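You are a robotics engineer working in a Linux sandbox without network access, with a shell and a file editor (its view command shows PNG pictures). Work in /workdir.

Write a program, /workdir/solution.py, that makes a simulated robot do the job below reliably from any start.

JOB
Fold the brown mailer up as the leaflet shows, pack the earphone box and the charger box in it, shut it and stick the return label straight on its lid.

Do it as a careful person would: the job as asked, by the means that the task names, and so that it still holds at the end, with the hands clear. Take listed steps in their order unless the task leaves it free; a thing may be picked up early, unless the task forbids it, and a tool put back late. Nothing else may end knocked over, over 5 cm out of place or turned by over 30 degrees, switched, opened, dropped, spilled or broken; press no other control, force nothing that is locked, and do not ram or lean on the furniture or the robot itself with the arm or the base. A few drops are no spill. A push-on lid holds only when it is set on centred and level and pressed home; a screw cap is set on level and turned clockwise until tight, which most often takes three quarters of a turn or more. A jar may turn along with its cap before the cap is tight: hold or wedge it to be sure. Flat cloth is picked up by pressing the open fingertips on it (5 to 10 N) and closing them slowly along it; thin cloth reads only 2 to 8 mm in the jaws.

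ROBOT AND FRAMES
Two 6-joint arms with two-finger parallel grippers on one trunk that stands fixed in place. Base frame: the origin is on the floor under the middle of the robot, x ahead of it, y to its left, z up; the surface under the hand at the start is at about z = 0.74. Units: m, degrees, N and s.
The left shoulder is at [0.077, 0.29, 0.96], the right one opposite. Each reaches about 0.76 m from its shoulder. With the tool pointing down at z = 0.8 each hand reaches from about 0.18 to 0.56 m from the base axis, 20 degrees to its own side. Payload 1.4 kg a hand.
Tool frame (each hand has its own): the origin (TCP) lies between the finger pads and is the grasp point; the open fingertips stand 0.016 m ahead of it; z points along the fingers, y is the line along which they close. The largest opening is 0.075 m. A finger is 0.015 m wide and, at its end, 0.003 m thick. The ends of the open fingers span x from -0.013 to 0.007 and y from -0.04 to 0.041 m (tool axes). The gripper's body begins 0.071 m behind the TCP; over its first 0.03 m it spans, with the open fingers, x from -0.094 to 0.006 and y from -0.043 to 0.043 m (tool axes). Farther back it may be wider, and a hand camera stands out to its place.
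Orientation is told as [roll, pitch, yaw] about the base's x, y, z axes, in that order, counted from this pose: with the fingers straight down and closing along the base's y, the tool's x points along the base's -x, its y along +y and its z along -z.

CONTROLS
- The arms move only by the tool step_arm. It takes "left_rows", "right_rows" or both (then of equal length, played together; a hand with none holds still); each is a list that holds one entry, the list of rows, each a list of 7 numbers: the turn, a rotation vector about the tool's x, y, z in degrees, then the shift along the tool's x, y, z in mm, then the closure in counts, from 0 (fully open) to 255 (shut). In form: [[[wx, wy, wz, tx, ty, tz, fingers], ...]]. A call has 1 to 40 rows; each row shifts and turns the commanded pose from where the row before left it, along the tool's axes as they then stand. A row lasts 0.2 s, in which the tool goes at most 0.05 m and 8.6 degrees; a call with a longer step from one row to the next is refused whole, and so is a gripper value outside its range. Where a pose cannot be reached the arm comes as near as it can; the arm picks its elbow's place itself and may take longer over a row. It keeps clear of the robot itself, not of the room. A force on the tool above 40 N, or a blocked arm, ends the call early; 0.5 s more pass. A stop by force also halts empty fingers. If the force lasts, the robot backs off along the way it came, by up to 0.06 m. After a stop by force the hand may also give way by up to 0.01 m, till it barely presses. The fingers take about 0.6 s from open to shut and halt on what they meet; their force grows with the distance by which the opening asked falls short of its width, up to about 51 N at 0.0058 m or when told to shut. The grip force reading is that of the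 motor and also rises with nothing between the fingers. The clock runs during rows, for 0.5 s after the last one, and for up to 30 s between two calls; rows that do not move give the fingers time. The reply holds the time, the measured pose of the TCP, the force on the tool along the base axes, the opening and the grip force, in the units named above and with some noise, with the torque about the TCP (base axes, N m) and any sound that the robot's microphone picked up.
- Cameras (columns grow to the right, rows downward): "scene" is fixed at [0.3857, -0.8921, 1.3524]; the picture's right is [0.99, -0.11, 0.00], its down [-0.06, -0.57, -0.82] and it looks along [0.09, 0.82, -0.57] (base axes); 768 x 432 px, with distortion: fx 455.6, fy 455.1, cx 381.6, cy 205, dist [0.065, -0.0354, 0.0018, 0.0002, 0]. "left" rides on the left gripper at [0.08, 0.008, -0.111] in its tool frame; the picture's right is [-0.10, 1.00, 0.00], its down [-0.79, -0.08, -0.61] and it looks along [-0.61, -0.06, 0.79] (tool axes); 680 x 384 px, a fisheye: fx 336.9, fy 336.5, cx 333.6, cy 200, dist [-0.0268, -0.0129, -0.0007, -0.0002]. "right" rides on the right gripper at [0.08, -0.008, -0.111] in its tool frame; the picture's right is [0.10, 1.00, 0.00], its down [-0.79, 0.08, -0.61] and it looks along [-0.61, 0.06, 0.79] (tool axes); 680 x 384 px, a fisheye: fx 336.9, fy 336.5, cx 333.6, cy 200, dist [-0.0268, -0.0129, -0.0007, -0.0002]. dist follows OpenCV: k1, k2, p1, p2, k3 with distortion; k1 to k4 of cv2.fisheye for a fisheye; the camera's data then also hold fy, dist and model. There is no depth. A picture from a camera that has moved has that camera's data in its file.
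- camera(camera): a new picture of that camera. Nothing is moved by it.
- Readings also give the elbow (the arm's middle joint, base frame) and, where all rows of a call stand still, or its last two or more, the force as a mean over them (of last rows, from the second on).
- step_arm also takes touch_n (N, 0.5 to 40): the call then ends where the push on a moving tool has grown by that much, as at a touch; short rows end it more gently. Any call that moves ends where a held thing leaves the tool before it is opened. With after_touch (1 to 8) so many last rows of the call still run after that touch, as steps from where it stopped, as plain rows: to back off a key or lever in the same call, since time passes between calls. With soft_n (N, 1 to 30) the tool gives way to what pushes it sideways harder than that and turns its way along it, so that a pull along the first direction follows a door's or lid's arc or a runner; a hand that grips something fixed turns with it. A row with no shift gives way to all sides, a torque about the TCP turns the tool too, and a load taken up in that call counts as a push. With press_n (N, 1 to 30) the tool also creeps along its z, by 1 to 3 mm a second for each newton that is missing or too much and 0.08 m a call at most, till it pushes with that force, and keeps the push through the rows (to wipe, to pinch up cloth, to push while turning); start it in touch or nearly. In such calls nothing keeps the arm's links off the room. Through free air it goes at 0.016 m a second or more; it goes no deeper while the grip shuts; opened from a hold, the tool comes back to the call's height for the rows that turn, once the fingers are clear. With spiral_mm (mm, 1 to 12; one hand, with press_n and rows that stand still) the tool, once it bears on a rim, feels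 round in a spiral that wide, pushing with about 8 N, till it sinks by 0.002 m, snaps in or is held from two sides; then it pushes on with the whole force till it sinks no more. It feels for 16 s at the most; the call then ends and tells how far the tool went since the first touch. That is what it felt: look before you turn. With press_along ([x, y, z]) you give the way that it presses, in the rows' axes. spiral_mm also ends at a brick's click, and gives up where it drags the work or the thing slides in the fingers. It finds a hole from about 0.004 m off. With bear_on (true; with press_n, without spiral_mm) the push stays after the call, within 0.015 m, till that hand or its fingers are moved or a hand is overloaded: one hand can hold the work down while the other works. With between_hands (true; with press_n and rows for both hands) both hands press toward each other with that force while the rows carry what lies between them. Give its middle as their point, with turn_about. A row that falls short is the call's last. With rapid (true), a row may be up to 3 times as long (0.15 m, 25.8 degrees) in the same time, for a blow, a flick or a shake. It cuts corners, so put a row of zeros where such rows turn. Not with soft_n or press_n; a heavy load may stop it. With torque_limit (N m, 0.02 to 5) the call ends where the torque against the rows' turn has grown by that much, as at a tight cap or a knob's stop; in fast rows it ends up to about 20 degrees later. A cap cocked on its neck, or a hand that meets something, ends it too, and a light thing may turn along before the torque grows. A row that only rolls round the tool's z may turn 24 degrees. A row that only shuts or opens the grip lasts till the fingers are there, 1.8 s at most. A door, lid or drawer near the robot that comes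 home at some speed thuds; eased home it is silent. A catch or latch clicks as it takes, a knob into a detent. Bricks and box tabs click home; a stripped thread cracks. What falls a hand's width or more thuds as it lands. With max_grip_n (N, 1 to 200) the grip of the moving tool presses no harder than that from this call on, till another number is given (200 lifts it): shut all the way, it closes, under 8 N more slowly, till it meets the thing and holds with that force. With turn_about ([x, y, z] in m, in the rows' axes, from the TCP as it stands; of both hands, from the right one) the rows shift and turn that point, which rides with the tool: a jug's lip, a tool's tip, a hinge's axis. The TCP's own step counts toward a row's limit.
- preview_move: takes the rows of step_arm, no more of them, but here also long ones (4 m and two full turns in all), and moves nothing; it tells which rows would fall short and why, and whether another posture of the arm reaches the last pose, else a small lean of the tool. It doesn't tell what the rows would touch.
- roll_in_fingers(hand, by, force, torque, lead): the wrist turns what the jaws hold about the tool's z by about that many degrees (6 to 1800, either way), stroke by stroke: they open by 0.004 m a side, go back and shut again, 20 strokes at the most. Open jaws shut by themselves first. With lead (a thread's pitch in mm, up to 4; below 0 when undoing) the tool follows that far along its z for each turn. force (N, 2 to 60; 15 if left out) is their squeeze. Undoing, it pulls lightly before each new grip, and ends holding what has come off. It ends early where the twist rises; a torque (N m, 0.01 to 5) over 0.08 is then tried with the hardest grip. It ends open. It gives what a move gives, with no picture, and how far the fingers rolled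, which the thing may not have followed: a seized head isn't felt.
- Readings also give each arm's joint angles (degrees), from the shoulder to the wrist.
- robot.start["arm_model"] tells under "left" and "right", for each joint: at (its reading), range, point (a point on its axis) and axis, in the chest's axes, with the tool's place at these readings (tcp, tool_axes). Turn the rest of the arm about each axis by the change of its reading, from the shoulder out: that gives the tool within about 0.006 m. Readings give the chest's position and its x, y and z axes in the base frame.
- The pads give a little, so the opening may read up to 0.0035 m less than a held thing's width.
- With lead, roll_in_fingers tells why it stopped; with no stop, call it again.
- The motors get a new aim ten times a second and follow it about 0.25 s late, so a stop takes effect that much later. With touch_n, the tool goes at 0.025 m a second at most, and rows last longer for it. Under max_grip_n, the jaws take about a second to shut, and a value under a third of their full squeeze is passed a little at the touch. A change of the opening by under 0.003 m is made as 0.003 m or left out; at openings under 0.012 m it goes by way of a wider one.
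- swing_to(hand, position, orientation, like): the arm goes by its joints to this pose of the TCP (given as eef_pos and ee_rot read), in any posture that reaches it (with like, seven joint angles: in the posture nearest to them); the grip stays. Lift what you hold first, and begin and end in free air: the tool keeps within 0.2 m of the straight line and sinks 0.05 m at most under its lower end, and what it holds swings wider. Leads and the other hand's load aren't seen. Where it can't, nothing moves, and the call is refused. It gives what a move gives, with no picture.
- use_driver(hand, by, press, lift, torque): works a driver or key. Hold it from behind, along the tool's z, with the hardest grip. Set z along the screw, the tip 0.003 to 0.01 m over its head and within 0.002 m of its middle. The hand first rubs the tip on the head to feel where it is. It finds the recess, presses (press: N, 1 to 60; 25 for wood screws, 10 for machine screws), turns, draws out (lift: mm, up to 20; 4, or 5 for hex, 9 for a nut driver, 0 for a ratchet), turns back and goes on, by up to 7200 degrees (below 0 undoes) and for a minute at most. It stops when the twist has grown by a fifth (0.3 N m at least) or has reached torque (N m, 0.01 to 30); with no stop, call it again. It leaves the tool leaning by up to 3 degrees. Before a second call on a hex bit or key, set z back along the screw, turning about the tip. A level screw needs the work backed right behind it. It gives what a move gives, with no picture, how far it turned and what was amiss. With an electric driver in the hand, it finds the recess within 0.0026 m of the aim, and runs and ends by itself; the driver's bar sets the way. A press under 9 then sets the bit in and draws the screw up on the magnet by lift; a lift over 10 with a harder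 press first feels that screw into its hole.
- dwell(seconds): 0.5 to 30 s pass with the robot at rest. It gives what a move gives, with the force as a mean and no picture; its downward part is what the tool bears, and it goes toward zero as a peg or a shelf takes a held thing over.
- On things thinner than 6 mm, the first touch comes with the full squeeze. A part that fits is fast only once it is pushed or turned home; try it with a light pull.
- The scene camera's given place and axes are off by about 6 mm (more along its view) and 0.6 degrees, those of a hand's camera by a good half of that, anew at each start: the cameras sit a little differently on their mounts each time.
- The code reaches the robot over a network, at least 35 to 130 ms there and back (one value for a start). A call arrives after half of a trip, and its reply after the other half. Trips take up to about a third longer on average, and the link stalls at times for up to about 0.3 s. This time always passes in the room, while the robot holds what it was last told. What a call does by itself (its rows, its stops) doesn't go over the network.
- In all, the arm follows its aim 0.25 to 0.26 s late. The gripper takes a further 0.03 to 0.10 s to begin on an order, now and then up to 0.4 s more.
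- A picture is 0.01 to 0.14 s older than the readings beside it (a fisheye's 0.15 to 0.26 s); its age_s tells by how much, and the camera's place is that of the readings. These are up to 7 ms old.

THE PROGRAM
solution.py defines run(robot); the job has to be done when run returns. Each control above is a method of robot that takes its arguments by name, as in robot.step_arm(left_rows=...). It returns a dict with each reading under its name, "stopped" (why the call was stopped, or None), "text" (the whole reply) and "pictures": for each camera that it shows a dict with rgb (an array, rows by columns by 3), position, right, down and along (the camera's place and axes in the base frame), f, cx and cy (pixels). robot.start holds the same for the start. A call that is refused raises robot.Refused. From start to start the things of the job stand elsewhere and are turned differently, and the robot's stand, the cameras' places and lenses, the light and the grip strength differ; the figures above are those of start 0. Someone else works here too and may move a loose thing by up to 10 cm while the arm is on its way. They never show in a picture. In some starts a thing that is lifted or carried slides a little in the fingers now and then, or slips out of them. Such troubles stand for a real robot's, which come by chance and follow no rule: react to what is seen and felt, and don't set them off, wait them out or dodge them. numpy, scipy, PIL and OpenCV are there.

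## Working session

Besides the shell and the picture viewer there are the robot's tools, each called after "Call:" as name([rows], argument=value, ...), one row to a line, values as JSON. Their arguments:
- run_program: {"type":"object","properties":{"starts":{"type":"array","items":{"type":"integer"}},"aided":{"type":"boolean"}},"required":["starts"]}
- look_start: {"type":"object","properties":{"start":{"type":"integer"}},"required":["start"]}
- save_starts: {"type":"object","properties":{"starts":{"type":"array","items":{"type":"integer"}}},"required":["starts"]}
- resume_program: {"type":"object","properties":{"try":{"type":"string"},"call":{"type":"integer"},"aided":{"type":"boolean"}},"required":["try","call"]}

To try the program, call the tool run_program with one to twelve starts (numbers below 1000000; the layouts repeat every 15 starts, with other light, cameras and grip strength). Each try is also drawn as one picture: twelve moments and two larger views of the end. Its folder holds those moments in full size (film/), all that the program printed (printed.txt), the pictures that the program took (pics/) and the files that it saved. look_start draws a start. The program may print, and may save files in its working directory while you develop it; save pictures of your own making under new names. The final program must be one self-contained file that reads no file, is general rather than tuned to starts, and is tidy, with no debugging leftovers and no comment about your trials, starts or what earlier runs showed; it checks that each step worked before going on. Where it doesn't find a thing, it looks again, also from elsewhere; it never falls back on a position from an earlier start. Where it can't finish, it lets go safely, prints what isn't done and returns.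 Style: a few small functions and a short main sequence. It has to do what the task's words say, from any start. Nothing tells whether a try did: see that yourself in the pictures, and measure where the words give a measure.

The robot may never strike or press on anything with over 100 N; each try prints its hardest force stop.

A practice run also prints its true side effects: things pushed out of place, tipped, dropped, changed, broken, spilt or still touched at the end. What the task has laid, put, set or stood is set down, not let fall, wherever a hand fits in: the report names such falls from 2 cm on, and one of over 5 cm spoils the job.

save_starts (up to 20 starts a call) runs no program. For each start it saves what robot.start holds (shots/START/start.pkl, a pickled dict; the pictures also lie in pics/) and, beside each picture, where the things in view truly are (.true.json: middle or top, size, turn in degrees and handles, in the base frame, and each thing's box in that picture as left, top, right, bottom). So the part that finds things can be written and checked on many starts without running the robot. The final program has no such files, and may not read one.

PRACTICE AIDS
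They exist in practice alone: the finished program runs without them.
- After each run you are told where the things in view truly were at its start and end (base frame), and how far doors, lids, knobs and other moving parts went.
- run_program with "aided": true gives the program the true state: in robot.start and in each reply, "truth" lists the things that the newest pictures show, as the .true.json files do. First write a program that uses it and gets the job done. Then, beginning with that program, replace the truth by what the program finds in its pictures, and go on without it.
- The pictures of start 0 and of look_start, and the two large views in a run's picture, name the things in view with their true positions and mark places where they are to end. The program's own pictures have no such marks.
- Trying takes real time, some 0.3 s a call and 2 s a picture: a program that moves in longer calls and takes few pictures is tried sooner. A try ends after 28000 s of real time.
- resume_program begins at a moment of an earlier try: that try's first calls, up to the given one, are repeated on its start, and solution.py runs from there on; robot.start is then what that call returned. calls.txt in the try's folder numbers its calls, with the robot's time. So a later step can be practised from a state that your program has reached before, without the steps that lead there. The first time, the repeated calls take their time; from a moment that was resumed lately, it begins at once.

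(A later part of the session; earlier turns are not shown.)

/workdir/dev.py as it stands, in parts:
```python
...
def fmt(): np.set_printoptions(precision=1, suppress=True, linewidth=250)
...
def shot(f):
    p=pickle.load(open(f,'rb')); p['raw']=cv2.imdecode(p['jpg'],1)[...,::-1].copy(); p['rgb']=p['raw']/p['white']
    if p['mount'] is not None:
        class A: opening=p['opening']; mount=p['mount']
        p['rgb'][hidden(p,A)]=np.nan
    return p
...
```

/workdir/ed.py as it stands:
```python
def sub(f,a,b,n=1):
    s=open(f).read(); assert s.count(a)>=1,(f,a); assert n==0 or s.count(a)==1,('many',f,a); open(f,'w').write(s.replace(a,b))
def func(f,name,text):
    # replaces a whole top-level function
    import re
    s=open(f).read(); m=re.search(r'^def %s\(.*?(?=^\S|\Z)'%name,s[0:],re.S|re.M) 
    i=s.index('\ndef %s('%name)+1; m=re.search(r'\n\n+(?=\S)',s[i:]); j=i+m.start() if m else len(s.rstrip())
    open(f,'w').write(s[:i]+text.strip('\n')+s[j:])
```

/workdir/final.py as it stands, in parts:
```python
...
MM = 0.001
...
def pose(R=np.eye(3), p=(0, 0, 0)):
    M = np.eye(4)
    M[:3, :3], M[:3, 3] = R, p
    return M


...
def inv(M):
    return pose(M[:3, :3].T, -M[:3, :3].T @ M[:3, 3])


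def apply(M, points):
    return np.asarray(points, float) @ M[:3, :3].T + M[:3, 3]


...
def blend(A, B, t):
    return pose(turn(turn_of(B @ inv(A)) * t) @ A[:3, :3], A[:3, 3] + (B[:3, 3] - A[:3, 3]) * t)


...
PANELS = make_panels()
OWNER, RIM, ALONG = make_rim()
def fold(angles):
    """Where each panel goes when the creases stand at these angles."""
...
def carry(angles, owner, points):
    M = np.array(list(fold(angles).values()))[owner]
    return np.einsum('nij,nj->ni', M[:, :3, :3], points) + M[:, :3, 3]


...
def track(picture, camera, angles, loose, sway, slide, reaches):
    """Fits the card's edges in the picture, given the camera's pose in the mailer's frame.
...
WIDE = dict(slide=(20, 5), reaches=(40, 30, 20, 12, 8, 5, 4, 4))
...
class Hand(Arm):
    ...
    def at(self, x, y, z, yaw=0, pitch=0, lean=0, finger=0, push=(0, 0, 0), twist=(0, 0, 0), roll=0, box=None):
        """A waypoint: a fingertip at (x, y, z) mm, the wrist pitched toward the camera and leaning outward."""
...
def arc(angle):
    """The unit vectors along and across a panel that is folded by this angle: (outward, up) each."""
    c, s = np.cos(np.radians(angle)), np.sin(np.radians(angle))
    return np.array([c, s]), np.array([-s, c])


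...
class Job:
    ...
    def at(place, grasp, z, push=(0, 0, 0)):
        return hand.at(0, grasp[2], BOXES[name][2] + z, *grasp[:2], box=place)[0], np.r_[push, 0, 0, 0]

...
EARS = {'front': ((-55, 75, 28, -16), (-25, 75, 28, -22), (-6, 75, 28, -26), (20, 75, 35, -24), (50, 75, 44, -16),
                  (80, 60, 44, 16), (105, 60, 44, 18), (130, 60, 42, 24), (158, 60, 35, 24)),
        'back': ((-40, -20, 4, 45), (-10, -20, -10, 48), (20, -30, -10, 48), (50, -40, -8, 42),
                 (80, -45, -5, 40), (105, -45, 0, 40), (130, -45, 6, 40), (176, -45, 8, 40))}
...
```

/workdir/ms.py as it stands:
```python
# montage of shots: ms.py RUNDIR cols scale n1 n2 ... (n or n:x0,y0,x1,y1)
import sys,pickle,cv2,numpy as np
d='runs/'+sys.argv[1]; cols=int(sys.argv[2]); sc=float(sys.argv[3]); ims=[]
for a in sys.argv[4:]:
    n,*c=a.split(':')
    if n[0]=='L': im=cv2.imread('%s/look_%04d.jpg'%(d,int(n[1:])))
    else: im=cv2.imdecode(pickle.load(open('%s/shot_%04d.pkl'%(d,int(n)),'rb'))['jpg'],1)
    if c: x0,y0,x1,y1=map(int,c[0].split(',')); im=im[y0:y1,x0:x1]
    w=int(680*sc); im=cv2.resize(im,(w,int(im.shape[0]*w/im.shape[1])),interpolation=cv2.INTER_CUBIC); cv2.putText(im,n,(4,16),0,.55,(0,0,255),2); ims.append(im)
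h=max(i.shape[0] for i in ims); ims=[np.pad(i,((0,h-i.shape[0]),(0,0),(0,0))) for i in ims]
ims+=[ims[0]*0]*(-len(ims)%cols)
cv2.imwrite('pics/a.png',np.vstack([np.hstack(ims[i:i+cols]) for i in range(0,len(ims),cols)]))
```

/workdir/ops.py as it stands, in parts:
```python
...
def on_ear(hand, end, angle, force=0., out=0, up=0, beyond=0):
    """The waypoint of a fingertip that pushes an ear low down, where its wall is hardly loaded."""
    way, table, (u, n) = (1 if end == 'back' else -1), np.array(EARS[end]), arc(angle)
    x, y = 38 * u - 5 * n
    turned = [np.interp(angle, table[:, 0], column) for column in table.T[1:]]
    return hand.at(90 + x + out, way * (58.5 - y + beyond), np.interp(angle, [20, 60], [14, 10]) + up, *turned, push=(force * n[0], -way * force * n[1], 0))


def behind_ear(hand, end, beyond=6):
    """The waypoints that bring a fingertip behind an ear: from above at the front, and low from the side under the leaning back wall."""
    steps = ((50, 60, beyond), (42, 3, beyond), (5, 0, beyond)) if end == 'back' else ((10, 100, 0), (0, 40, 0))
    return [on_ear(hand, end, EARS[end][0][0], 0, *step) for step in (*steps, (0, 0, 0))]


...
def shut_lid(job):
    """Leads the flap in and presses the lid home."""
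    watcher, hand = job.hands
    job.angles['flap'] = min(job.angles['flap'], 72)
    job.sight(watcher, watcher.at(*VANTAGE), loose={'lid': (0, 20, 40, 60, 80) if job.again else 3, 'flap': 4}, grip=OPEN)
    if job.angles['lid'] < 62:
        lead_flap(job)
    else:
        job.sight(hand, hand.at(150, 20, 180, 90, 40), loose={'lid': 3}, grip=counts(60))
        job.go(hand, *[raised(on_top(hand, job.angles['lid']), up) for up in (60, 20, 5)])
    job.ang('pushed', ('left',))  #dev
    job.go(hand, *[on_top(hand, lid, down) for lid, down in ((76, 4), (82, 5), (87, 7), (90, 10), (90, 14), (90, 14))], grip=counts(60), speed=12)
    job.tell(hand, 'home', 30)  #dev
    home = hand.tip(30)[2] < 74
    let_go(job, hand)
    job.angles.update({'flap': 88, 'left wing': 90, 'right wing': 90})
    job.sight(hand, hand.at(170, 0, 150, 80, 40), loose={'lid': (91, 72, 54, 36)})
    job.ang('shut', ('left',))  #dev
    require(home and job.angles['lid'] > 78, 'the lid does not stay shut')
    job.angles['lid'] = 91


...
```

View /workdir/pics/a.png

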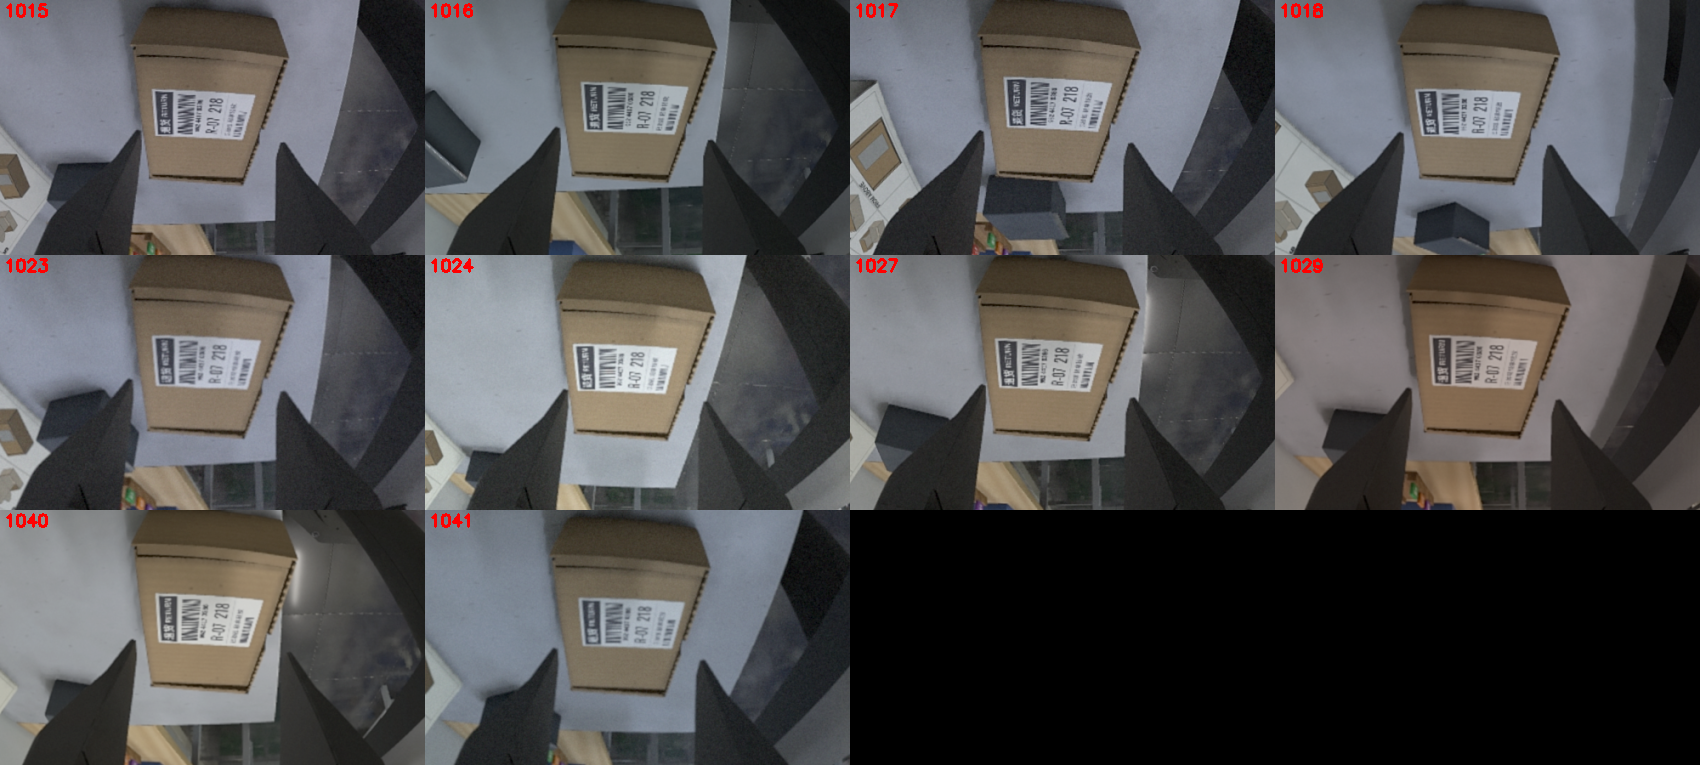

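```bash
cd /workdir && sed -n '/DONE stand the back/,/DONE fold the left side/p' runs/089_start1018/log.txt | cut -c1-200; grep -n "^2[2-3][0-9] " runs/089_start1018/trace.txt | cut -c1-170 | head -24
```

```text
== DONE stand the back wall up (cpu 2) resume at 191 t 285.3
  192 best pose [ 380. -200.] -90 cost 0 now 24 room 14 @15 clear 42 support 55 free 115
  195 spots [-215.  -10.  155.  -30.] cost 0
  198 stroke to [ 380. -200.] -90
look 200 r  81 0.65 d [-2.8 -7.5 -0.8] box [ 378. -201.] -89  
look 205 l  144 0.63 d [-2.8  3.2  1.1] box [ 375. -198.] -89  
look 209 r  154 0.79 d [-3.3  0.1  1.1] box [ 375. -203.] -89  back 71(?) front 81(?)
behind   210 r tip [120.7  90.8  13.2] goal [115.9  86.9  14.1] F [ 3.6  2.8 -0.7] op 0.0
behind   213 r tip [105.  -94.4  13.6] goal [108.  -91.5  14.4] F [-0.1  0.1  0.9] op 0.0
look 218 r  155 0.75 d [ 3.1 -1.5  0.6] box [ 376. -200.] -89  back 56(?) front 82(?) Rfronte 84(?) Rbacke 85(?)
  220 ears out ['0/1343', '0/2966', '0/2589', '0/3052']
== DONE turn the right ears in (cpu 7) resume at 219 t 352.3
look 223 r  175 0.66 d [ 0.  -1.4 -0.4] box [ 378. -199.] -89  
look 228 l  89 0.69 d [ 0.2  1.1 -1. ] box [ 376. -199.] -89  back 64(?) front 80(?)
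behind   229 l tip [124.2  93.8  16.2] goal [115.9  86.8  14. ] F [ 1.6  2.4 -0.5] op 0.0
behind   232 l tip [109.9 -93.8  13.2] goal [107.4 -92.4  14.2] F [-0.2  0.1  1.3] op 0.0
look 237 l  115 0.65 d [3.1 0.3 1. ] box [ 376. -202.] -89  back 53(?) front 84(?) Lfronte 84(?) Lbacke 84(?)
  239 ears out ['0/1194', '0/2752', '1867/2436', '1722/2894']
!! FAILED 239 the left ears do not stay in ['fold_ears:221', 'require:85']
== failure resume at 238 t 390.2
look 250 r  143 0.69 d [ 3.9 -1.3 -0.1] box [ 378. -199.] -89  
  254 second guess (59, np.float64(0.33146067415730335)) (68, np.float64(0.35789473684210527)) [ 373.5 -202.1] -89.15537872210744
look 254 l  59 0.33 d [-3.6  1.   0.9] box [ 378. -195.] -89  back 43(?) front 86(?)
behind   255 l tip [119.8  82.6   5.8] goal [115.8  86.9  14.3] F [-0.9  2.  -1.9] op 0.0
behind   258 l tip [109.8 -94.3  12.3] goal [107.4 -92.4  14.2] F [0.4 0.5 0.9] op 0.0
look 263 l  115 0.68 d [ 6.6  0.2 -0.6] box [ 378. -202.] -88  back 53(?) front 84(?) Lfronte 84(?) Lbacke 84(?)
  265 ears out ['0/1148', '0/2683', '1733/2380', '1598/2859']
!! FAILED 265 the left ears do not stay in ['fold_ears:221', 'require:85']
== failure resume at 264 t 448.2
look 276 r  132 0.64 d [ 4.   0.1 -0.1] box [ 378. -198.] -89  
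look 280 l  80 0.58 d [ 5.9  2.6 -0.1] box [ 376. -204.] -89  back 58(?) front 85(?)
behind   281 l tip [119.5  90.2  11.4] goal [115.8  86.9  14.3] F [-0.6  2.5 -0.8] op 0.0
behind   284 l tip [108.9 -93.9  14.1] goal [107.4 -92.4  14.2] F [ 1.5 -0.6  1.8] op 0.0
look 289 l  140 0.78 d [-0.4 -4.8 -0.1] box [ 378. -203.] -89  back 53(?) front 83(?) Lfronte 84(?) Lbacke 85(?)
  291 ears out ['0/1209', '0/2809', '0/2532', '0/2917']
== DONE turn the left ears in (cpu 5) resume at 290 t 505.3
  293 best pose [ 440. -220.] -110 cost 0 now 40 room 20 @10 clear 31 support 78 free 71
  295 spots [-215.  -10.  155.  -30.] cost 0
  NOTE 298 526.0 ['stopped in row 13 (left hand): the force on the tool passed its limit at 40 N (the readings are from after the stop); the commanded pose is now the measured one']
!! FAILED 298 a move was stopped ['fold_left_side:355', 'shift_for:778', 'slide:196', 'move:40', 'move:138']
== failure resume at 298 t 526.0
  307 best pose [ 440. -220.] -110 cost 0 now 40 room 20 @10 clear 31 support 78 free 71
  309 spots [-215.  -10.  155.  -30.] cost 0
  312 stroke to [ 440. -220.] -110
look 314 r  93 0.63 d [  1.5 -21.8  -0.4] box [ 424. -207.] -96  
  315 spots [-215.  -10.  155.  -30.] cost 0
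  318 stroke to [ 440. -220.] -110
look 320 r  111 0.68 d [-3.  14.3  0.1] box [ 429. -219.] -110  
  321 stroke to [ 440. -220.] -110
look 323 r  105 0.64 d [  2.9 -10.6   0.4] box [ 444. -219.] -108  
  324 stroke to [ 440. -220.] -110
look 326 r  110 0.68 d [-3.7  9.4 -0.7] box [ 431. -220.] -110  
DESYNC   330 r tip [ 50.2 -61.4 105.7] goal [ 50.  -59.5 105.9] F [-1.3  0.8  0.3] op 44.3
look 332 r  104 0.67 d [5.2 7.2 2. ] box [ 427. -218.] -112  back 62(?) front 86(?)
look 339 r  360 0.68 d [11.5 17.4  2.7] box [ 419. -200.] -113  back 61(?) front 91(?)
look 342 r  203 0.72 d [-3.8 -4.1 -1.2] box [ 421. -205.] -113  back 62(?) front 91(?)
pinch    344 r tip [ 76.7  69.8 134. ] goal [ 77.   70.4 134.9] F [ 0.5  3.1 -0.3] op 2.1
DESYNC   346 l tip [251.5  -9.1 104. ] goal [250.   -6.2 104.6] F [-0.4 -2.1  0.1] op 0.0
look 348 l  119 0.58 d [4.1 3.8 4.3] box [ 416. -206.] -114  back 81(?) Louter 1(?)
  348 best pose [ 420. -200.] -115 cost 0 now 0 room 52 @2 clear 20 support 97 free 74
half     352 l tip [164.4  -3.7  93.8] goal [169.4  -6.2  86.7] F [ 1.6 -1.  -1.8] op 0.0
span     354 l tip [ 91.1 -10.8  55.2] goal [95.  -6.1 54.9] F [ 2.1 -0.5  1.3] op 63.8
astride  359 l tip [87.2 -8.7 44.3] goal [95. -6. 42.] F [ 2.  -2.7  3.2] op 50.2
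astride  362 l tip [91.6 -2.3 27.7] goal [95. -6. 20.] F [ 0.1 -1.5  3.2] op 24.1
squeeze  364 l tip [91.2  0.3 29.9] goal [95.5 -6.  22. ] F [-3.3  2.3  0. ] op 8.8
press    366 l tip [90.  -3.1 25.1] goal [95.5 -6.  20. ] F [-1.8  2.2 12. ] op 8.8
press    367 l tip [90.4 -4.5 23.9] goal [95.5 -6.  20. ] F [-1.3  1.  17.2] op 8.8
  NOTE 368 629.9 ['stopped in row 1 (left hand): the arm was blocked; the commanded pose is now the measured one']
press    368 l tip [90.  -0.5 28.7] goal [90.  -0.5 28.7] F [-2.  -2.1  4.2] op 8.8
  NOTE 369 632.2 ['stopped in row 6 (left hand): the arm was blocked; the commanded pose is now the measured one']
press    369 l tip [89.7 -1.1 28.2] goal [89.7 -1.1 28.2] F [-1.6 -0.6  3.9] op 8.8
  NOTE 370 634.7 ['stopped in row 7 (left hand): the arm was blocked; the commanded pose is now the measured one']
press    370 l tip [89.6 -1.1 27.7] goal [89.6 -1.1 27.7] F [-1.  -0.8  4.1] op 8.8
!! FAILED 371 the left tabs have not clicked home ['fold_left_side:360', 'latch_side:330', 'require:85']
== failure resume at 371 t 635.6
DESYNC   382 r tip [ 50.  -60.7 104.4] goal [ 50.  -59.5 105.9] F [-0.7  1.2  0.3] op 44.1
look 384 r  95 0.72 d [-6.9 -4.2 -0.1] box [ 417. -213.] -115  back 90(?) front 90(?)
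look 391 r  226 0.59 d [-2.5 11.   0.5] box [ 420. -214.] -119  back 82(?) front 90(?)
pinch    393 r tip [ 77.   69.8 134. ] goal [ 77.   70.5 134.8] F [0.3 1.8 0.3] op 2.1
DESYNC   396 l tip [137.6 -10.  146. ] goal [138.5  -6.2 156. ] F [-0.8 -2.5 -0.1] op 74.8
look 398 l  72 0.50 d [1.5 4.3 3.7] box [ 421. -215.] -118  Louter 90(?)
  NOTE 405 687.3 ['heard: click, click']
astride  405 l tip [ 92.4 -14.9  32.8] goal [95. -6. 42.] F [ 2.7 -3.7  1.1] op 50.2
astride  408 l tip [98.1 -9.4 11.5] goal [95. -6. 20.] F [-1.5  3.5 -1. ] op 26.2
squeeze  410 l tip [95.6 -2.  22.3] goal [95.5 -6.  22. ] F [-1.8  3.5 -0.7] op 8.4
== DONE fold the left side (cpu 14) resume at 416 t 701.7
190:221 353.6 step move r tip [149.3  -2.3  88.3] goal [150.1   0.2  90.1] F [-0.8 -0.8  1.2] op 75.0 q [ -18.   24.  108.   58.   61. -109.]
191:222 354.3 step move r tip [148.2  -2.4  87.7] goal [150.1   0.2  90.1] F [ 0.5 -0.2  0.2] op 75.0 q [ -17.   24.  108.   58.   61. -109.]
192:224 357.7 step move r tip [149.7  -2.5   1. ] goal [150.   0.   3.] F [ 1.2 -0.9 16.6] op 74.8 q [ -17.   35.  114.   40.   61. -108.]
193:225 360.4 step move l tip [206.5  -2.2  72.1] goal [205.9  -1.8  72.8] F [ 0.5 -0.9 -1.5] op 74.8 q [ 37.  28. 107.  20.  62. -48.]
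194:226 361.5 step move l tip [191.8  -0.1  98.4] goal [190.1  -0.1  99.8] F [ 1.4 -0.3 -1.1] op 74.8 q [ 41.  27. 102.  24.  74. -30.]
195:227 362.3 step move l tip [191.7  -0.1  98.4] goal [190.1  -0.1  99.8] F [ 0.  -0.4 -0.5] op 74.8 q [ 41.  27. 102.  24.  74. -30.]
196:229 367.3 step move l tip [124.2  93.8  16.2] goal [115.9  86.8  14. ] F [ 1.6  2.4 -0.5] op 0.0 q [ 31.  52.  95. -10.  69.  61.]
197:230 371.9 step move l tip [54.2 62.1 18.5] goal [52.4 50.9 10. ] F [ 1.7 -3.8  1.5] op 0.0 q [ 49.  50.  96.  -8. 102.  93.]
198:231 374.3 step move l tip [151.6  20.2  77.8] goal [151.7  21.8  79.9] F [-1.1  1.  -0.1] op 0.0 q [ 37.  29. 120.  -9.  80.  83.]
199:232 379.5 step move l tip [109.9 -93.8  13.2] goal [107.4 -92.4  14.2] F [-0.2  0.1  1.3] op 0.0 q [ 66.  38. 109.   2. 100. -16.]
200:233 384.4 step move l tip [ 55.6 -44.6  11.6] goal [ 56.6 -39.6  10. ] F [ 2.  -1.7  0.4] op 0.0 q [49. 50. 91.  3. 63.  4.]
201:234 386.8 step move l tip [153.1 -23.6  77.7] goal [151.7 -22.1  79.9] F [-1.8  1.3  0.1] op 0.0 q [ 41.  26. 118.  -6.  66.  -4.]
202:235 388.3 step move l tip [189.9   0.4 119.7] goal [190.    0.  119.9] F [ 2.  -2.5 -0.4] op 0.0 q [ 41.  25.  99.  29.  74. -31.]
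203:236 389.0 step move l tip [190.    0.3 119.9] goal [190.    0.  119.9] F [ 1.4 -0.8  0. ] op 0.0 q [ 41.  25.  99.  29.  74. -31.]
204:238 390.2 step move l tip [193.    0.7 120.7] goal [193.    0.4 120.8] F [ 1.  -2.2 -0.3] op 0.0 q [ 41.  25.  99.  29.  74. -31.]
```

```bash
cd /workdir && python3 ms.py runs/089_start1018 3 0.9 228 237 254 L228 L237 L254
```

```text
Traceback (most recent call last):
  File "/workdir/ms.py", line 7, in <module>
    else: im=cv2.imdecode(pickle.load(open('%s/shot_%04d.pkl'%(d,int(n)),'rb'))['jpg'],1)
                                      ~~~~^^^^^^^^^^^^^^^^^^^^^^^^^^^^^^^^^^^^
FileNotFoundError: [Errno 2] No such file or directory: 'runs/runs/089_start1018/shot_0228.pkl'
```

View /workdir/pics/a.png

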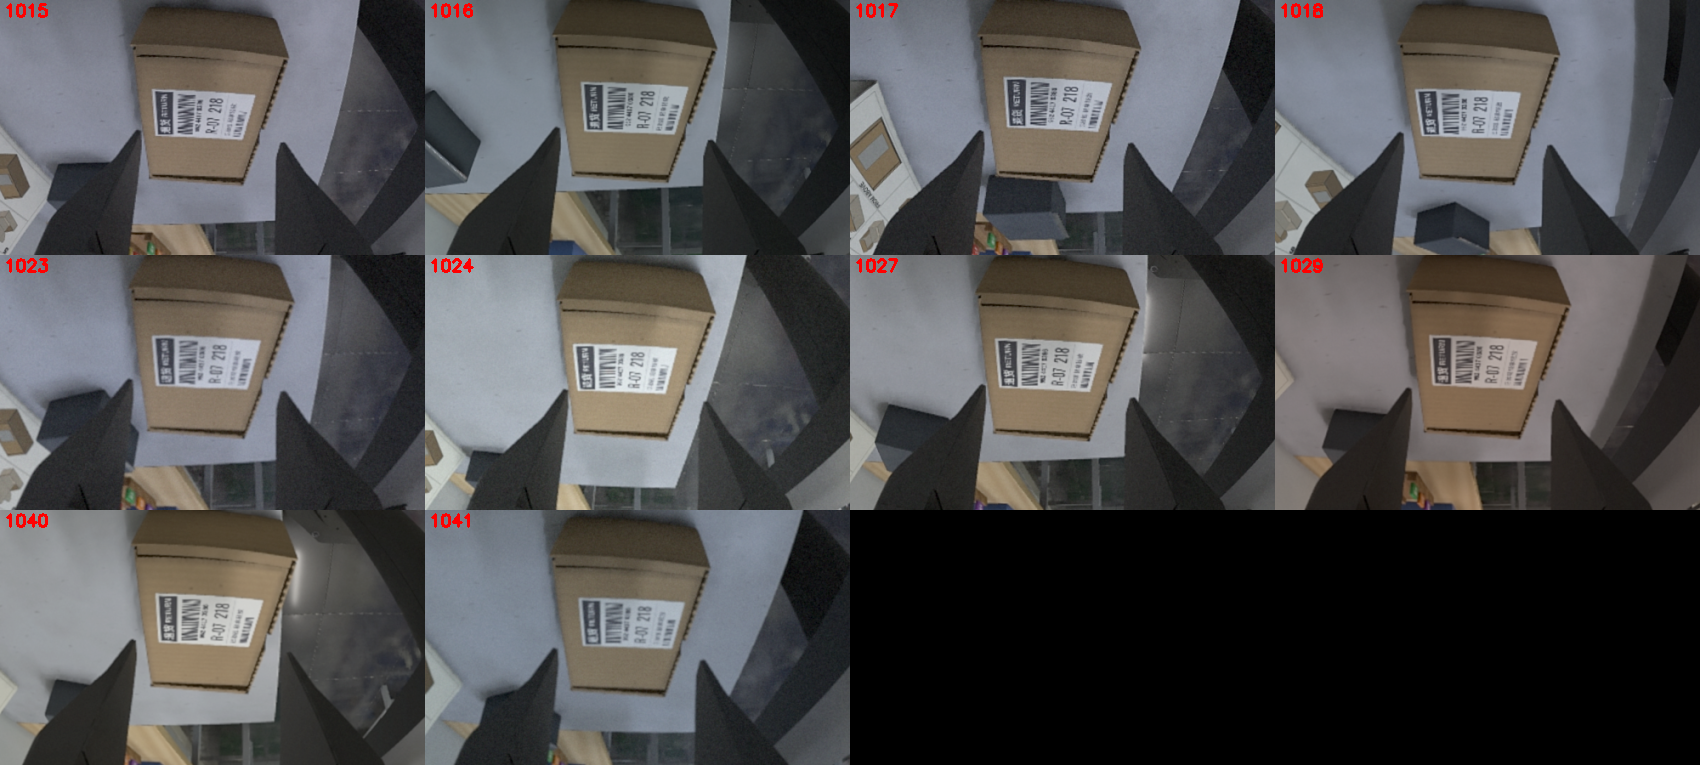

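```bash
cd /workdir && python3 ms.py 089_start1018 3 0.8 228 237 254 L228 L237 L254; cat > /tmp/et2.py <<'EOF'
import sys; sys.path.insert(0,'/workdir')
from dev import *
fmt()
for n in (228,237,254,263,280):
    p=shot('/workdir/runs/089_start1018/shot_%04d.pkl'%n); ears=['left front ear','left back ear']
    fits=[track(p,inv(p['box'])@p['pose'],{**p['angles'],'back':b,ears[0]:f,ears[1]:e},{'back':8,'front':6,ears[0]:8,ears[1]:10},(3,.8),**WIDE) for b in (62,50) for e in (-8,15) for f in (84,-30)]
    seen,_,A,c,s=max(fits,key=lambda f:f[3]*f[4]); print(n,c,round(s,2),{k:round(v) for k,v in A.items()})
EOF
python3 /tmp/et2.py
```

```text
228 99 0.74 {'back': 61, 'front': 84, 'left front ear': -35, 'right front ear': 84, 'left back ear': -10, 'right back ear': 85, 'lid': 3}
237 121 0.76 {'back': 54, 'front': 84, 'left front ear': 84, 'right front ear': 84, 'left back ear': 1, 'right back ear': 85, 'lid': 3}
254 84 0.72 {'back': 59, 'front': 84, 'left front ear': 84, 'right front ear': 84, 'left back ear': -9, 'right back ear': 85, 'lid': 3}
263 124 0.79 {'back': 54, 'front': 85, 'left front ear': 84, 'right front ear': 84, 'left back ear': 3, 'right back ear': 85, 'lid': 3}
280 81 0.7 {'back': 59, 'front': 84, 'left front ear': 84, 'right front ear': 84, 'left back ear': -8, 'right back ear': 85, 'lid': 3}
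```

View /workdir/pics/a.png

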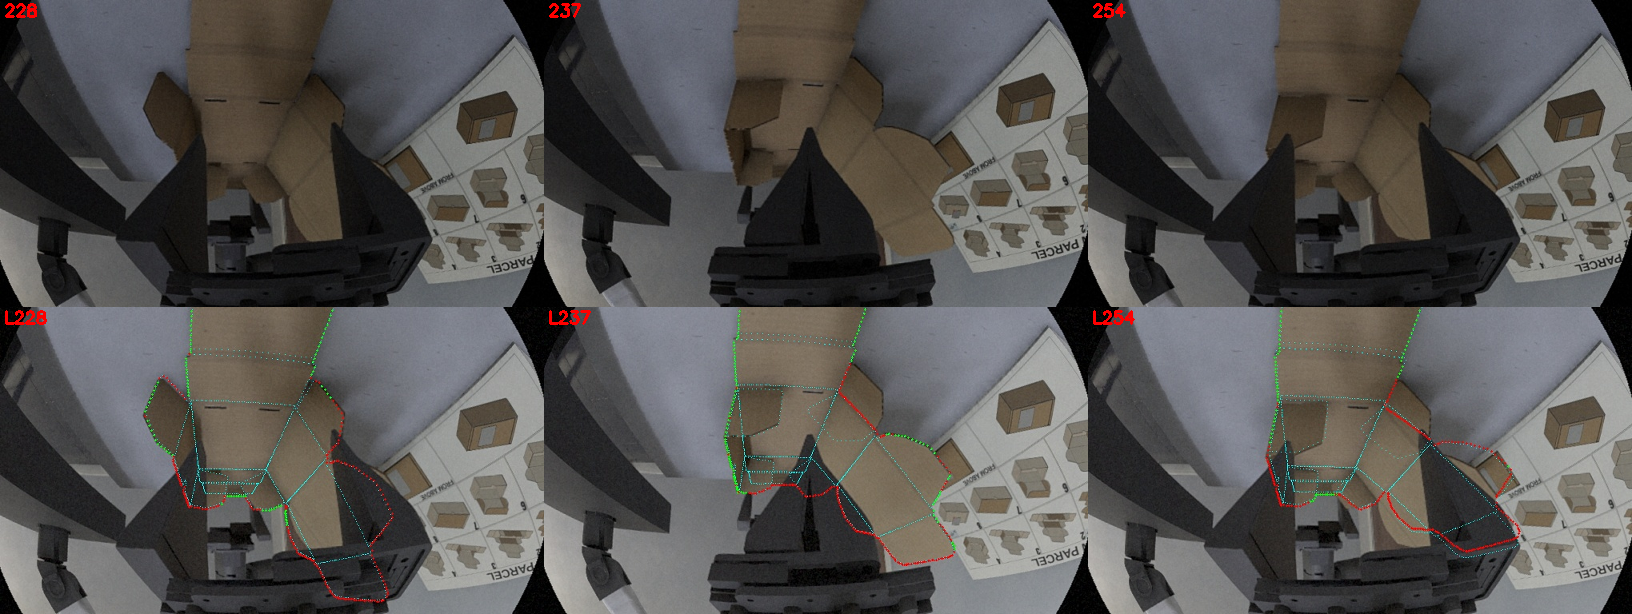

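```bash
cd /workdir && grep -h "^behind" runs/089_*/log.txt | awk '$0 !~ /goal \[10[78]/' | cut -c1-100; grep -h -B1 "^behind.* goal \[115" runs/089_*/log.txt | grep -o " [rl] .*back [0-9]*" | awk '{print $1,$NF}' | tr '\n' ' '; cat > /tmp/earsim.py <<'EOF'
import sys; sys.path.insert(0,'/workdir')
from dev import *
from scipy.spatial import ConvexHull
import ops
fmt()
class H(Hand):
    def __init__(s): s.sign=-1; s.flip=np.eye(3); s.box=np.eye(4)
h=H()
F=np.array([(x,sg*y,z) for x,y,z in [(6.5,2.5,16),(-6,2.5,16),(6.5,7,-2),(-23,5,-2),(6.5,13,-22),(-45,10,-25),(6.5,22,-50),(-72,8,-40),(-100,6,-50)] for sg in(-1,1)])*MM
EQ=ConvexHull(F).equations
poly=np.array(PANELS['right back ear'][3],np.float32)
G=np.array([(x,y,z) for x in np.r_[np.arange(90,141,3),141] for y in np.arange(59.5,121,3) for z in (0,3) if cv2.pointPolygonTest(poly,(float(x),float(y)),True)>-.5])*MM
ES=np.arange(-8,173,2)
cache={}
def ear(th):
    if th not in cache: cache[th]=np.array([apply(fold({'back':th,'right back ear':e})['right back ear'],G) for e in ES])
    return cache[th]
def hits(M,th):
    P=apply(inv(M),ear(th).reshape(-1,3))
    near=(np.abs(P[:,1])<.025)&(P[:,0]<.007)&(P[:,2]<.0165)
    d=np.ones(len(P)); d[near]=(P[near]@EQ[:,:3].T+EQ[:,3]).max(1)
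    return (d<0).reshape(len(ES),-1).any(1)
def sweep(ways,th,err=(0,0,0)):
    i=0; out=[]
    for A,B in zip(ways,ways[1:]):
        for t in (.25,.5,.75,1):
            b=hits(pose(p=np.array(err)*MM)@blend(A,B,t),th)
            while i<len(ES)-1 and b[i]: i+=1
            while i>0 and not b[i-1]: i-=1
        out.append(ES[i])
    return out
if __name__=='__main__':
    ways=[w[0] for w in behind_ear(h,'back')[1:]]+[on_ear(h,'back',a)[0] for a in np.linspace(-40,176,16)]
    for th in (45,50,55,62,78):
        for err in ((0,0,0),(5,0,0),(0,0,-5),(5,0,-5),(0,-5,0),(-5,0,0)):
            print(th,err,sweep(ways,th,err)[2:])
EOF
python3 /tmp/earsim.py | sed 's/np.int64//g; s/[()]//g'
```

```text
behind   185 r tip [116.5  85.8  13.7] goal [115.9  86.9  14.1] F [ 1.7  1.1 -1.4] op 0.0
behind   204 l tip [126.4  95.2  14.4] goal [115.9  86.8  14. ] F [3.  1.4 0.7] op 0.0
behind   198 r tip [114.3  87.7  13.4] goal [115.9  86.9  14.1] F [ 1.7  2.3 -1.7] op 0.0
behind   217 l tip [127.   97.3  13.3] goal [115.9  86.8  14. ] F [ 0.9  4.  -0.3] op 0.0
behind   289 r tip [124.6  90.7  14.9] goal [115.9  86.9  14.1] F [ 4.   2.4 -1.9] op 0.0
behind   308 l tip [128.1  95.8  15.2] goal [115.9  86.8  14. ] F [ 3.2 -0.5  1.2] op 0.0
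behind   210 r tip [120.7  90.8  13.2] goal [115.9  86.9  14.1] F [ 3.6  2.8 -0.7] op 0.0
behind   229 l tip [124.2  93.8  16.2] goal [115.9  86.8  14. ] F [ 1.6  2.4 -0.5] op 0.0
behind   255 l tip [119.8  82.6   5.8] goal [115.8  86.9  14.3] F [-0.9  2.  -1.9] op 0.0
behind   281 l tip [119.5  90.2  11.4] goal [115.8  86.9  14.3] F [-0.6  2.5 -0.8] op 0.0
behind   222 r tip [115.8  87.5  11. ] goal [115.9  86.9  14.1] F [ 2.   1.9 -1.7] op 0.0
behind   241 l tip [121.   91.9  16.3] goal [115.9  86.8  14. ] F [ 2.3 -1.   0.8] op 0.0
behind   213 r tip [115.8  86.3  13. ] goal [115.9  86.9  14.1] F [ 1.3  2.1 -1. ] op 0.0
behind   232 l tip [125.9  94.4  13.4] goal [115.9  86.8  14. ] F [3.1 0.8 0.4] op 0.0
behind   195 r tip [116.   85.1  13.2] goal [115.9  86.9  14.1] F [ 1.8  2.3 -0.6] op 0.0
behind   214 l tip [127.8  95.5  13.6] goal [115.9  86.8  14. ] F [2.9 3.3 0.8] op 0.0
behind   246 r tip [120.4  88.9  15.4] goal [115.9  86.9  14.1] F [ 1.9  2.5 -1. ] op 0.0
behind   265 l tip [128.5  95.6  14.6] goal [115.9  86.8  14.1] F [2.6 3.7 0.2] op 0.0
behind   227 r tip [117.1  85.9  12.4] goal [115.9  86.9  14.1] F [ 2.4  3.1 -1. ] op 0.0
behind   246 l tip [126.2  93.8   9.6] goal [115.9  86.8  14.1] F [ 0.6  3.4 -0.8] op 0.0
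behind   214 r tip [115.7  86.4  12.5] goal [115.9  86.9  14.1] F [ 1.7  2.1 -1.2] op 0.0
behind   233 l tip [127.2  97.7  15.9] goal [115.9  86.8  14. ] F [2.7 3.4 0.7] op 0.0
r 78 l 56 r 77 l 55 r 68 l 57 r 71 l 64 l 43 l 58 r 78 l 58 r 78 l 58 r 78 l 54 r 72 l 57 r 78 l 58 r 78 l 57 45 0, 0, 0 [30, 24, 20, 24, 30, 38, 42, 42, 48, 60, 74, 90, 106, 132, 160, 172]
45 5, 0, 0 [24, 18, 14, 20, 26, 34, 30, -8, -8, -8, -8, -8, -8, -8, -8, -8]
45 0, 0, -5 [26, 20, 18, 20, 26, 36, 36, 30, 38, 52, 68, 84, 100, 124, 162, 172]
45 5, 0, -5 [24, 14, 10, 16, 22, 26, -8, -8, -8, -8, -8, -8, -8, -8, -8, -8]
45 0, -5, 0 [34, 24, 22, 26, 32, 38, 32, -8, -8, -8, -8, -8, -8, -8, -8, -8]
45 -5, 0, 0 [32, 28, 24, 28, 34, 42, 52, 54, 58, 68, 80, 96, 110, 140, 162, 172]
50 0, 0, 0 [22, 20, 16, 22, 30, 36, 48, 50, 58, 68, 82, 96, 112, 136, 160, 172]
50 5, 0, 0 [20, 14, 12, 16, 24, 32, 36, 36, 44, 60, 74, 90, 106, 128, 156, 172]
50 0, 0, -5 [24, 18, 14, 20, 26, 36, 42, 42, 50, 62, 76, 92, 108, 130, 162, 172]
50 5, 0, -5 [18, 10, 8, 14, 22, 30, 22, -8, -8, -8, -8, -8, -8, -8, -8, -8]
50 0, -5, 0 [30, 22, 20, 24, 32, 40, 40, 36, 42, 58, 74, 88, 104, 124, 152, 168]
50 -5, 0, 0 [28, 22, 22, 26, 34, 42, 52, 60, 66, 76, 88, 102, 118, 144, 162, 172]
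55 0, 0, 0 [16, 16, 14, 20, 28, 36, 48, 56, 66, 76, 88, 102, 116, 142, 160, 172]
55 5, 0, 0 [14, 10, 10, 16, 22, 32, 42, 46, 56, 68, 82, 96, 110, 134, 158, 172]
55 0, 0, -5 [18, 14, 12, 16, 26, 34, 46, 50, 60, 72, 84, 98, 112, 136, 166, 172]
55 5, 0, -5 [12, 6, 6, 12, 20, 30, 34, -8, -8, -8, -8, -8, -8, -8, -8, -8]
55 0, -5, 0 [24, 20, 18, 24, 30, 40, 46, 48, 54, 66, 82, 96, 110, 128, 154, 168]
55 -5, 0, 0 [22, 20, 18, 24, 32, 42, 52, 62, 72, 82, 94, 108, 122, 148, 164, 172]
62 0, 0, 0 [10, 8, 8, 16, 26, 36, 46, 56, 70, 82, 94, 108, 122, 144, 162, 172]
62 5, 0, 0 [6, 4, 4, 12, 20, 30, 42, 52, 64, 76, 88, 100, 116, 138, 158, 172]
62 0, 0, -5 [10, 8, 6, 14, 24, 34, 44, 54, 68, 80, 92, 104, 118, 142, 168, 172]
62 5, 0, -5 [6, 2, 2, 10, 20, 28, 40, 50, 60, 72, 86, 98, 112, 132, 162, 172]
62 0, -5, 0 [16, 14, 14, 20, 28, 38, 50, 58, 66, 78, 90, 104, 118, 136, 154, 170]
62 -5, 0, 0 [12, 12, 12, 20, 28, 40, 50, 62, 74, 88, 100, 114, 130, 150, 164, 172]
78 0, 0, 0 [-6, -6, -4, 6, 18, 30, 42, 56, 72, 86, 102, 116, 130, 146, 166, 172]
78 5, 0, 0 [-8, -8, -6, 4, 16, 26, 38, 50, 64, 78, 94, 108, 124, 142, 164, 172]
78 0, 0, -5 [-6, -8, -4, 6, 16, 28, 40, 54, 68, 84, 98, 112, 130, 150, 168, 172]
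78 5, 0, -5 [-8, -8, -8, 4, 14, 26, 38, 50, 62, 76, 90, 106, 122, 142, 168, 172]
78 0, -5, 0 [0, 0, 2, 12, 22, 34, 48, 60, 74, 86, 100, 114, 126, 140, 158, 172]
78 -5, 0, 0 [-4, -4, -2, 10, 20, 32, 48, 62, 78, 94, 108, 124, 136, 152, 170, 172]
```

```bash
cd /workdir && cat > /tmp/es2.py <<'EOF'
import sys; sys.path.insert(0,'/tmp')
from earsim import *
import earsim
def way(angle,wall,k,r,k2=0):
    table,(u,n)=np.array(EARS['back']),arc(angle)
    x,y=r*u-5*n
    turned=[np.interp(angle,table[:,0],c) for c in table.T[1:]]
    z=np.interp(angle,[20,60],[14,10])+k*max(0,r*u[1])*arc(wall)[0][0]
    return h.at(90+x,58.5-y+k2*max(0,r*u[1])*(1-arc(wall)[0][1]),z,*turned)[0]
ERR=((0,0,0),(5,0,-5),(10,0,0),(10,0,-5),(5,-5,-5),(8,6,-5),(12,5,-8),(-5,0,5))
for k,r,k2 in ((0,38,0),(.5,38,0),(1,38,0),(0,32,0),(.5,33,0),(.7,34,0),(1,34,0),(1,34,1)):
    print('k',k,'r',r,k2)
    for th,bel in ((45,55),(52,55),(60,55),(52,64),(55,78),(78,78)):
        ways=[w[0] for w in behind_ear(h,'back')[1:]]+[way(a,bel,k,r,k2) for a in np.linspace(-40,176,16)]
        print('  ',th,bel,' '.join('%4d/%3d'%(o[9],o[-1]) for o in (sweep(ways,th,e) for e in ERR)),flush=True)
EOF
timeout 570 python3 /tmp/es2.py
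```

```text
k 0 r 38 0
   45 55   42/172   -8/ -8   -8/ -8   -8/ -8   -8/ -8   -8/ -8   -8/172   58/168
   52 55   54/172   -8/ -8   -8/ -8   -8/ -8   -8/ -8   38/172   -8/172   64/170
   60 55   58/172   46/172   38/172   -8/ -8   -8/ -8   44/172   -8/172   64/172
   52 64   54/172   -8/ -8   -8/ -8   -8/ -8   -8/ -8   38/172   -8/172   64/170
   55 78   56/172   -8/ -8   -8/ -8   -8/ -8   -8/ -8   42/172   -8/172   64/172
   78 78   56/172   50/172   46/172   44/172   52/172   42/172   38/172   64/172
k 0.5 r 38 0
   45 55   56/172   36/172   -8/ -8   -8/ -8   -8/ -8   44/172   -8/172   68/168
   52 55   60/172   48/172   44/170   -8/ -8   -8/ -8   48/172   34/172   68/170
   60 55   60/172   54/172   50/172   48/172   50/172   48/172   42/172   68/172
   52 64   60/172   44/172   40/170   -8/ -8   -8/ -8   48/172   -8/172   68/170
   55 78   58/172   42/172   36/172   -8/ -8   -8/ -8   46/172   -8/172   66/172
   78 78   56/172   50/172   46/172   46/172   54/172   42/172   40/172   64/172
k 1 r 38 0
   45 55   64/170   50/172   -8/ -8   38/172   -8/ -8   52/172   42/172   72/166
   52 55   64/172   58/172   54/170   50/172   52/170   52/172   46/172   70/170
   60 55   64/172   56/172   54/172   52/172   58/172   50/172   46/172   70/172
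   52 64   62/172   54/172   50/170   44/172   46/170   50/172   44/172   70/170
   55 78   60/172   48/172   44/172   -8/ -8   -8/ -8   46/172   34/172   68/172
   78 78   58/172   50/172   46/172   46/172   54/172   42/172   40/172   64/172
k 0 r 32 0
   45 55   58/172   42/172   38/164   -8/ -8   -8/ -8   46/172   28/172   66/166
   52 55   58/172   52/172   48/170   38/172   40/170   46/172   40/172   66/170
   60 55   56/172   50/172   48/172   46/172   54/172   44/172   40/172   66/172
   52 64   58/172   52/172   48/170   38/172   40/170   46/172   40/172   66/170
   55 78   58/172   50/172   48/172   44/172   46/170   46/172   40/172   66/170
   78 78   54/172   48/172   44/172   42/172   52/172   40/172   36/172   64/172
k 0.5 r 33 0
   45 55   62/170   50/172   46/164   40/172   40/168   48/172   40/172   68/166
   52 55   62/172   54/172   50/170   48/172   50/168   48/172   44/172   68/170
   60 55   60/172   52/172   50/172   48/172   56/170   48/172   42/172   68/172
   52 64   60/172   54/172   50/170   46/172   48/168   48/172   42/172   68/170
   55 78   58/172   52/172   48/172   46/172   48/170   46/172   42/172   66/172
   78 78   56/172   48/172   44/172   44/172   54/172   40/172   38/172   64/172
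k 0.7 r 34 0
   45 55   62/170   52/172   48/164   42/172   42/168   50/172   42/172   70/166
   52 55   62/172   56/172   52/168   50/172   52/168   50/172   44/172   70/168
   60 55   60/172   54/172   50/172   50/172   58/172   48/172   44/172   70/172
   52 64   62/172   54/172   50/170   48/172   50/170   48/172   44/172   70/170
   55 78   60/172   52/172   50/172   44/172   46/170   46/172   42/172   68/172
   78 78   56/172   48/172   44/172   44/172   54/172   40/172   38/172   64/172
k 1 r 34 0
   45 55   64/170   58/172   54/162   48/172   50/168   52/172   48/172   72/166
   52 55   64/172   56/172   54/168   52/172   58/168   52/172   46/172   70/168
   60 55   62/172   56/172   52/172   50/172   58/172   50/172   46/172   70/172
   52 64   62/172   56/172   52/168   50/172   54/168   50/172   46/172   70/168
   55 78   60/172   52/172   50/172   48/172   50/170   48/172   42/172   68/172
   78 78   56/172   50/172   46/172   44/172   54/172   42/172   38/172   66/172
k 1 r 34 1
   45 55   62/170   56/172   52/164   50/172   58/168   50/172   44/172   70/166
   52 55   62/172   54/172   52/170   50/172   56/170   50/172   44/172   70/170
   60 55   60/172   52/172   50/172   48/172   56/172   46/172   42/172   68/172
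   52 64   60/172   54/172   50/170   50/172   56/168   48/172   44/172   68/170
   55 78   60/172   52/172   48/172   48/172   50/170   46/172   42/172   66/172
   78 78   56/172   48/172   44/172   44/172   54/172   40/172   38/172   64/172
```

```bash
cd /workdir && cat > /tmp/e.py <<'EOF'
from ed import *
func('ops.py','on_ear','''def on_ear(hand, end, angle, force=0., out=0, up=0, beyond=0):
    """The waypoint of a fingertip that pushes an ear low down, where its wall is hardly loaded.

    The back wall leans, so that its ears rise as they turn, and the fingertip rises with them."""
    way, table, (u, n) = (1 if end == 'back' else -1), np.array(EARS[end]), arc(angle)
    rise = np.interp(angle, [-10, 35, 90, 150], [0, 1, 1, 0]) * (end == 'back')
    (x, y), z = (38 - 5 * rise) * u - 5 * n, np.interp(angle, [20, 60], [14, 10]) + 12 * rise
    turned = [np.interp(angle, table[:, 0], column) for column in table.T[1:]]
    return hand.at(90 + x + out, way * (58.5 - y + beyond), z + up, *turned, push=(force * n[0], -way * force * n[1], 0))
''')
EOF
PYTHONPATH=. python3 /tmp/e.py; cat > /tmp/es3.py <<'EOF'
import sys; sys.path.insert(0,'/tmp')
from earsim import *
ERR=((0,0,0),(5,0,-5),(10,0,0),(10,0,-5),(5,-5,-5),(8,6,-5),(12,5,-8),(-5,0,5),(12,-5,-8))
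ways=[w[0] for w in behind_ear(h,'back')[1:]]+[on_ear(h,'back',a)[0] for a in np.linspace(-40,176,16)]
for th in (42,48,55,62,78,85):
    print('  ',th,' '.join('%4d/%3d'%(o[9],o[-1]) for o in (sweep(ways,th,e) for e in ERR)),flush=True)
# clearance to wall, lid and wing
names=['back','lid','right wing']; sel=np.isin(OWNER,[list(PANELS).index(n) for n in names])
for th in (45,55,65,78,85):
    P=carry({'back':th},OWNER[sel],RIM[sel])
    print(th,' '.join('%3.0f'%(1000*(apply(inv(M),P)@EQ[:,:3].T+EQ[:,3]).max(1).min()) for M in ways))
EOF
python3 /tmp/es3.py
```

```text
   42   62/172   50/172   48/168   40/172   42/170   50/172   42/172   72/168   -8/ -8
   48   62/172   56/172   52/170   48/172   50/172   50/172   46/172   70/170   -8/ -8
   55   62/172   56/172   52/172   50/172   58/172   48/172   44/172   70/172   36/172
   62   60/172   54/172   50/172   50/172   58/172   48/172   44/172   68/172   50/172
   78   58/172   50/172   46/172   46/172   54/172   42/172   38/172   66/172   48/172
   85   56/172   48/172   44/172   44/172   54/172   38/172   36/172   64/172   46/172
45  46  24  20  20  22  28  30  33  34  34  33  31  32  31  28  24  19  13   7
55  47  26  21  21  21  27  30  31  31  32  32  30  30  30  28  24  19  13   7
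65  49  29  24  24  24  27  29  29  29  30  30  28  28  27  25  23  17  11   4
78  52  29  27  27  26  27  27  28  28  28  28  26  25  24  22  18  12   5  -3
85  53  26  24  24  28  26  26  28  27  27  27  25  24  22  20  16   9   2  -5
```

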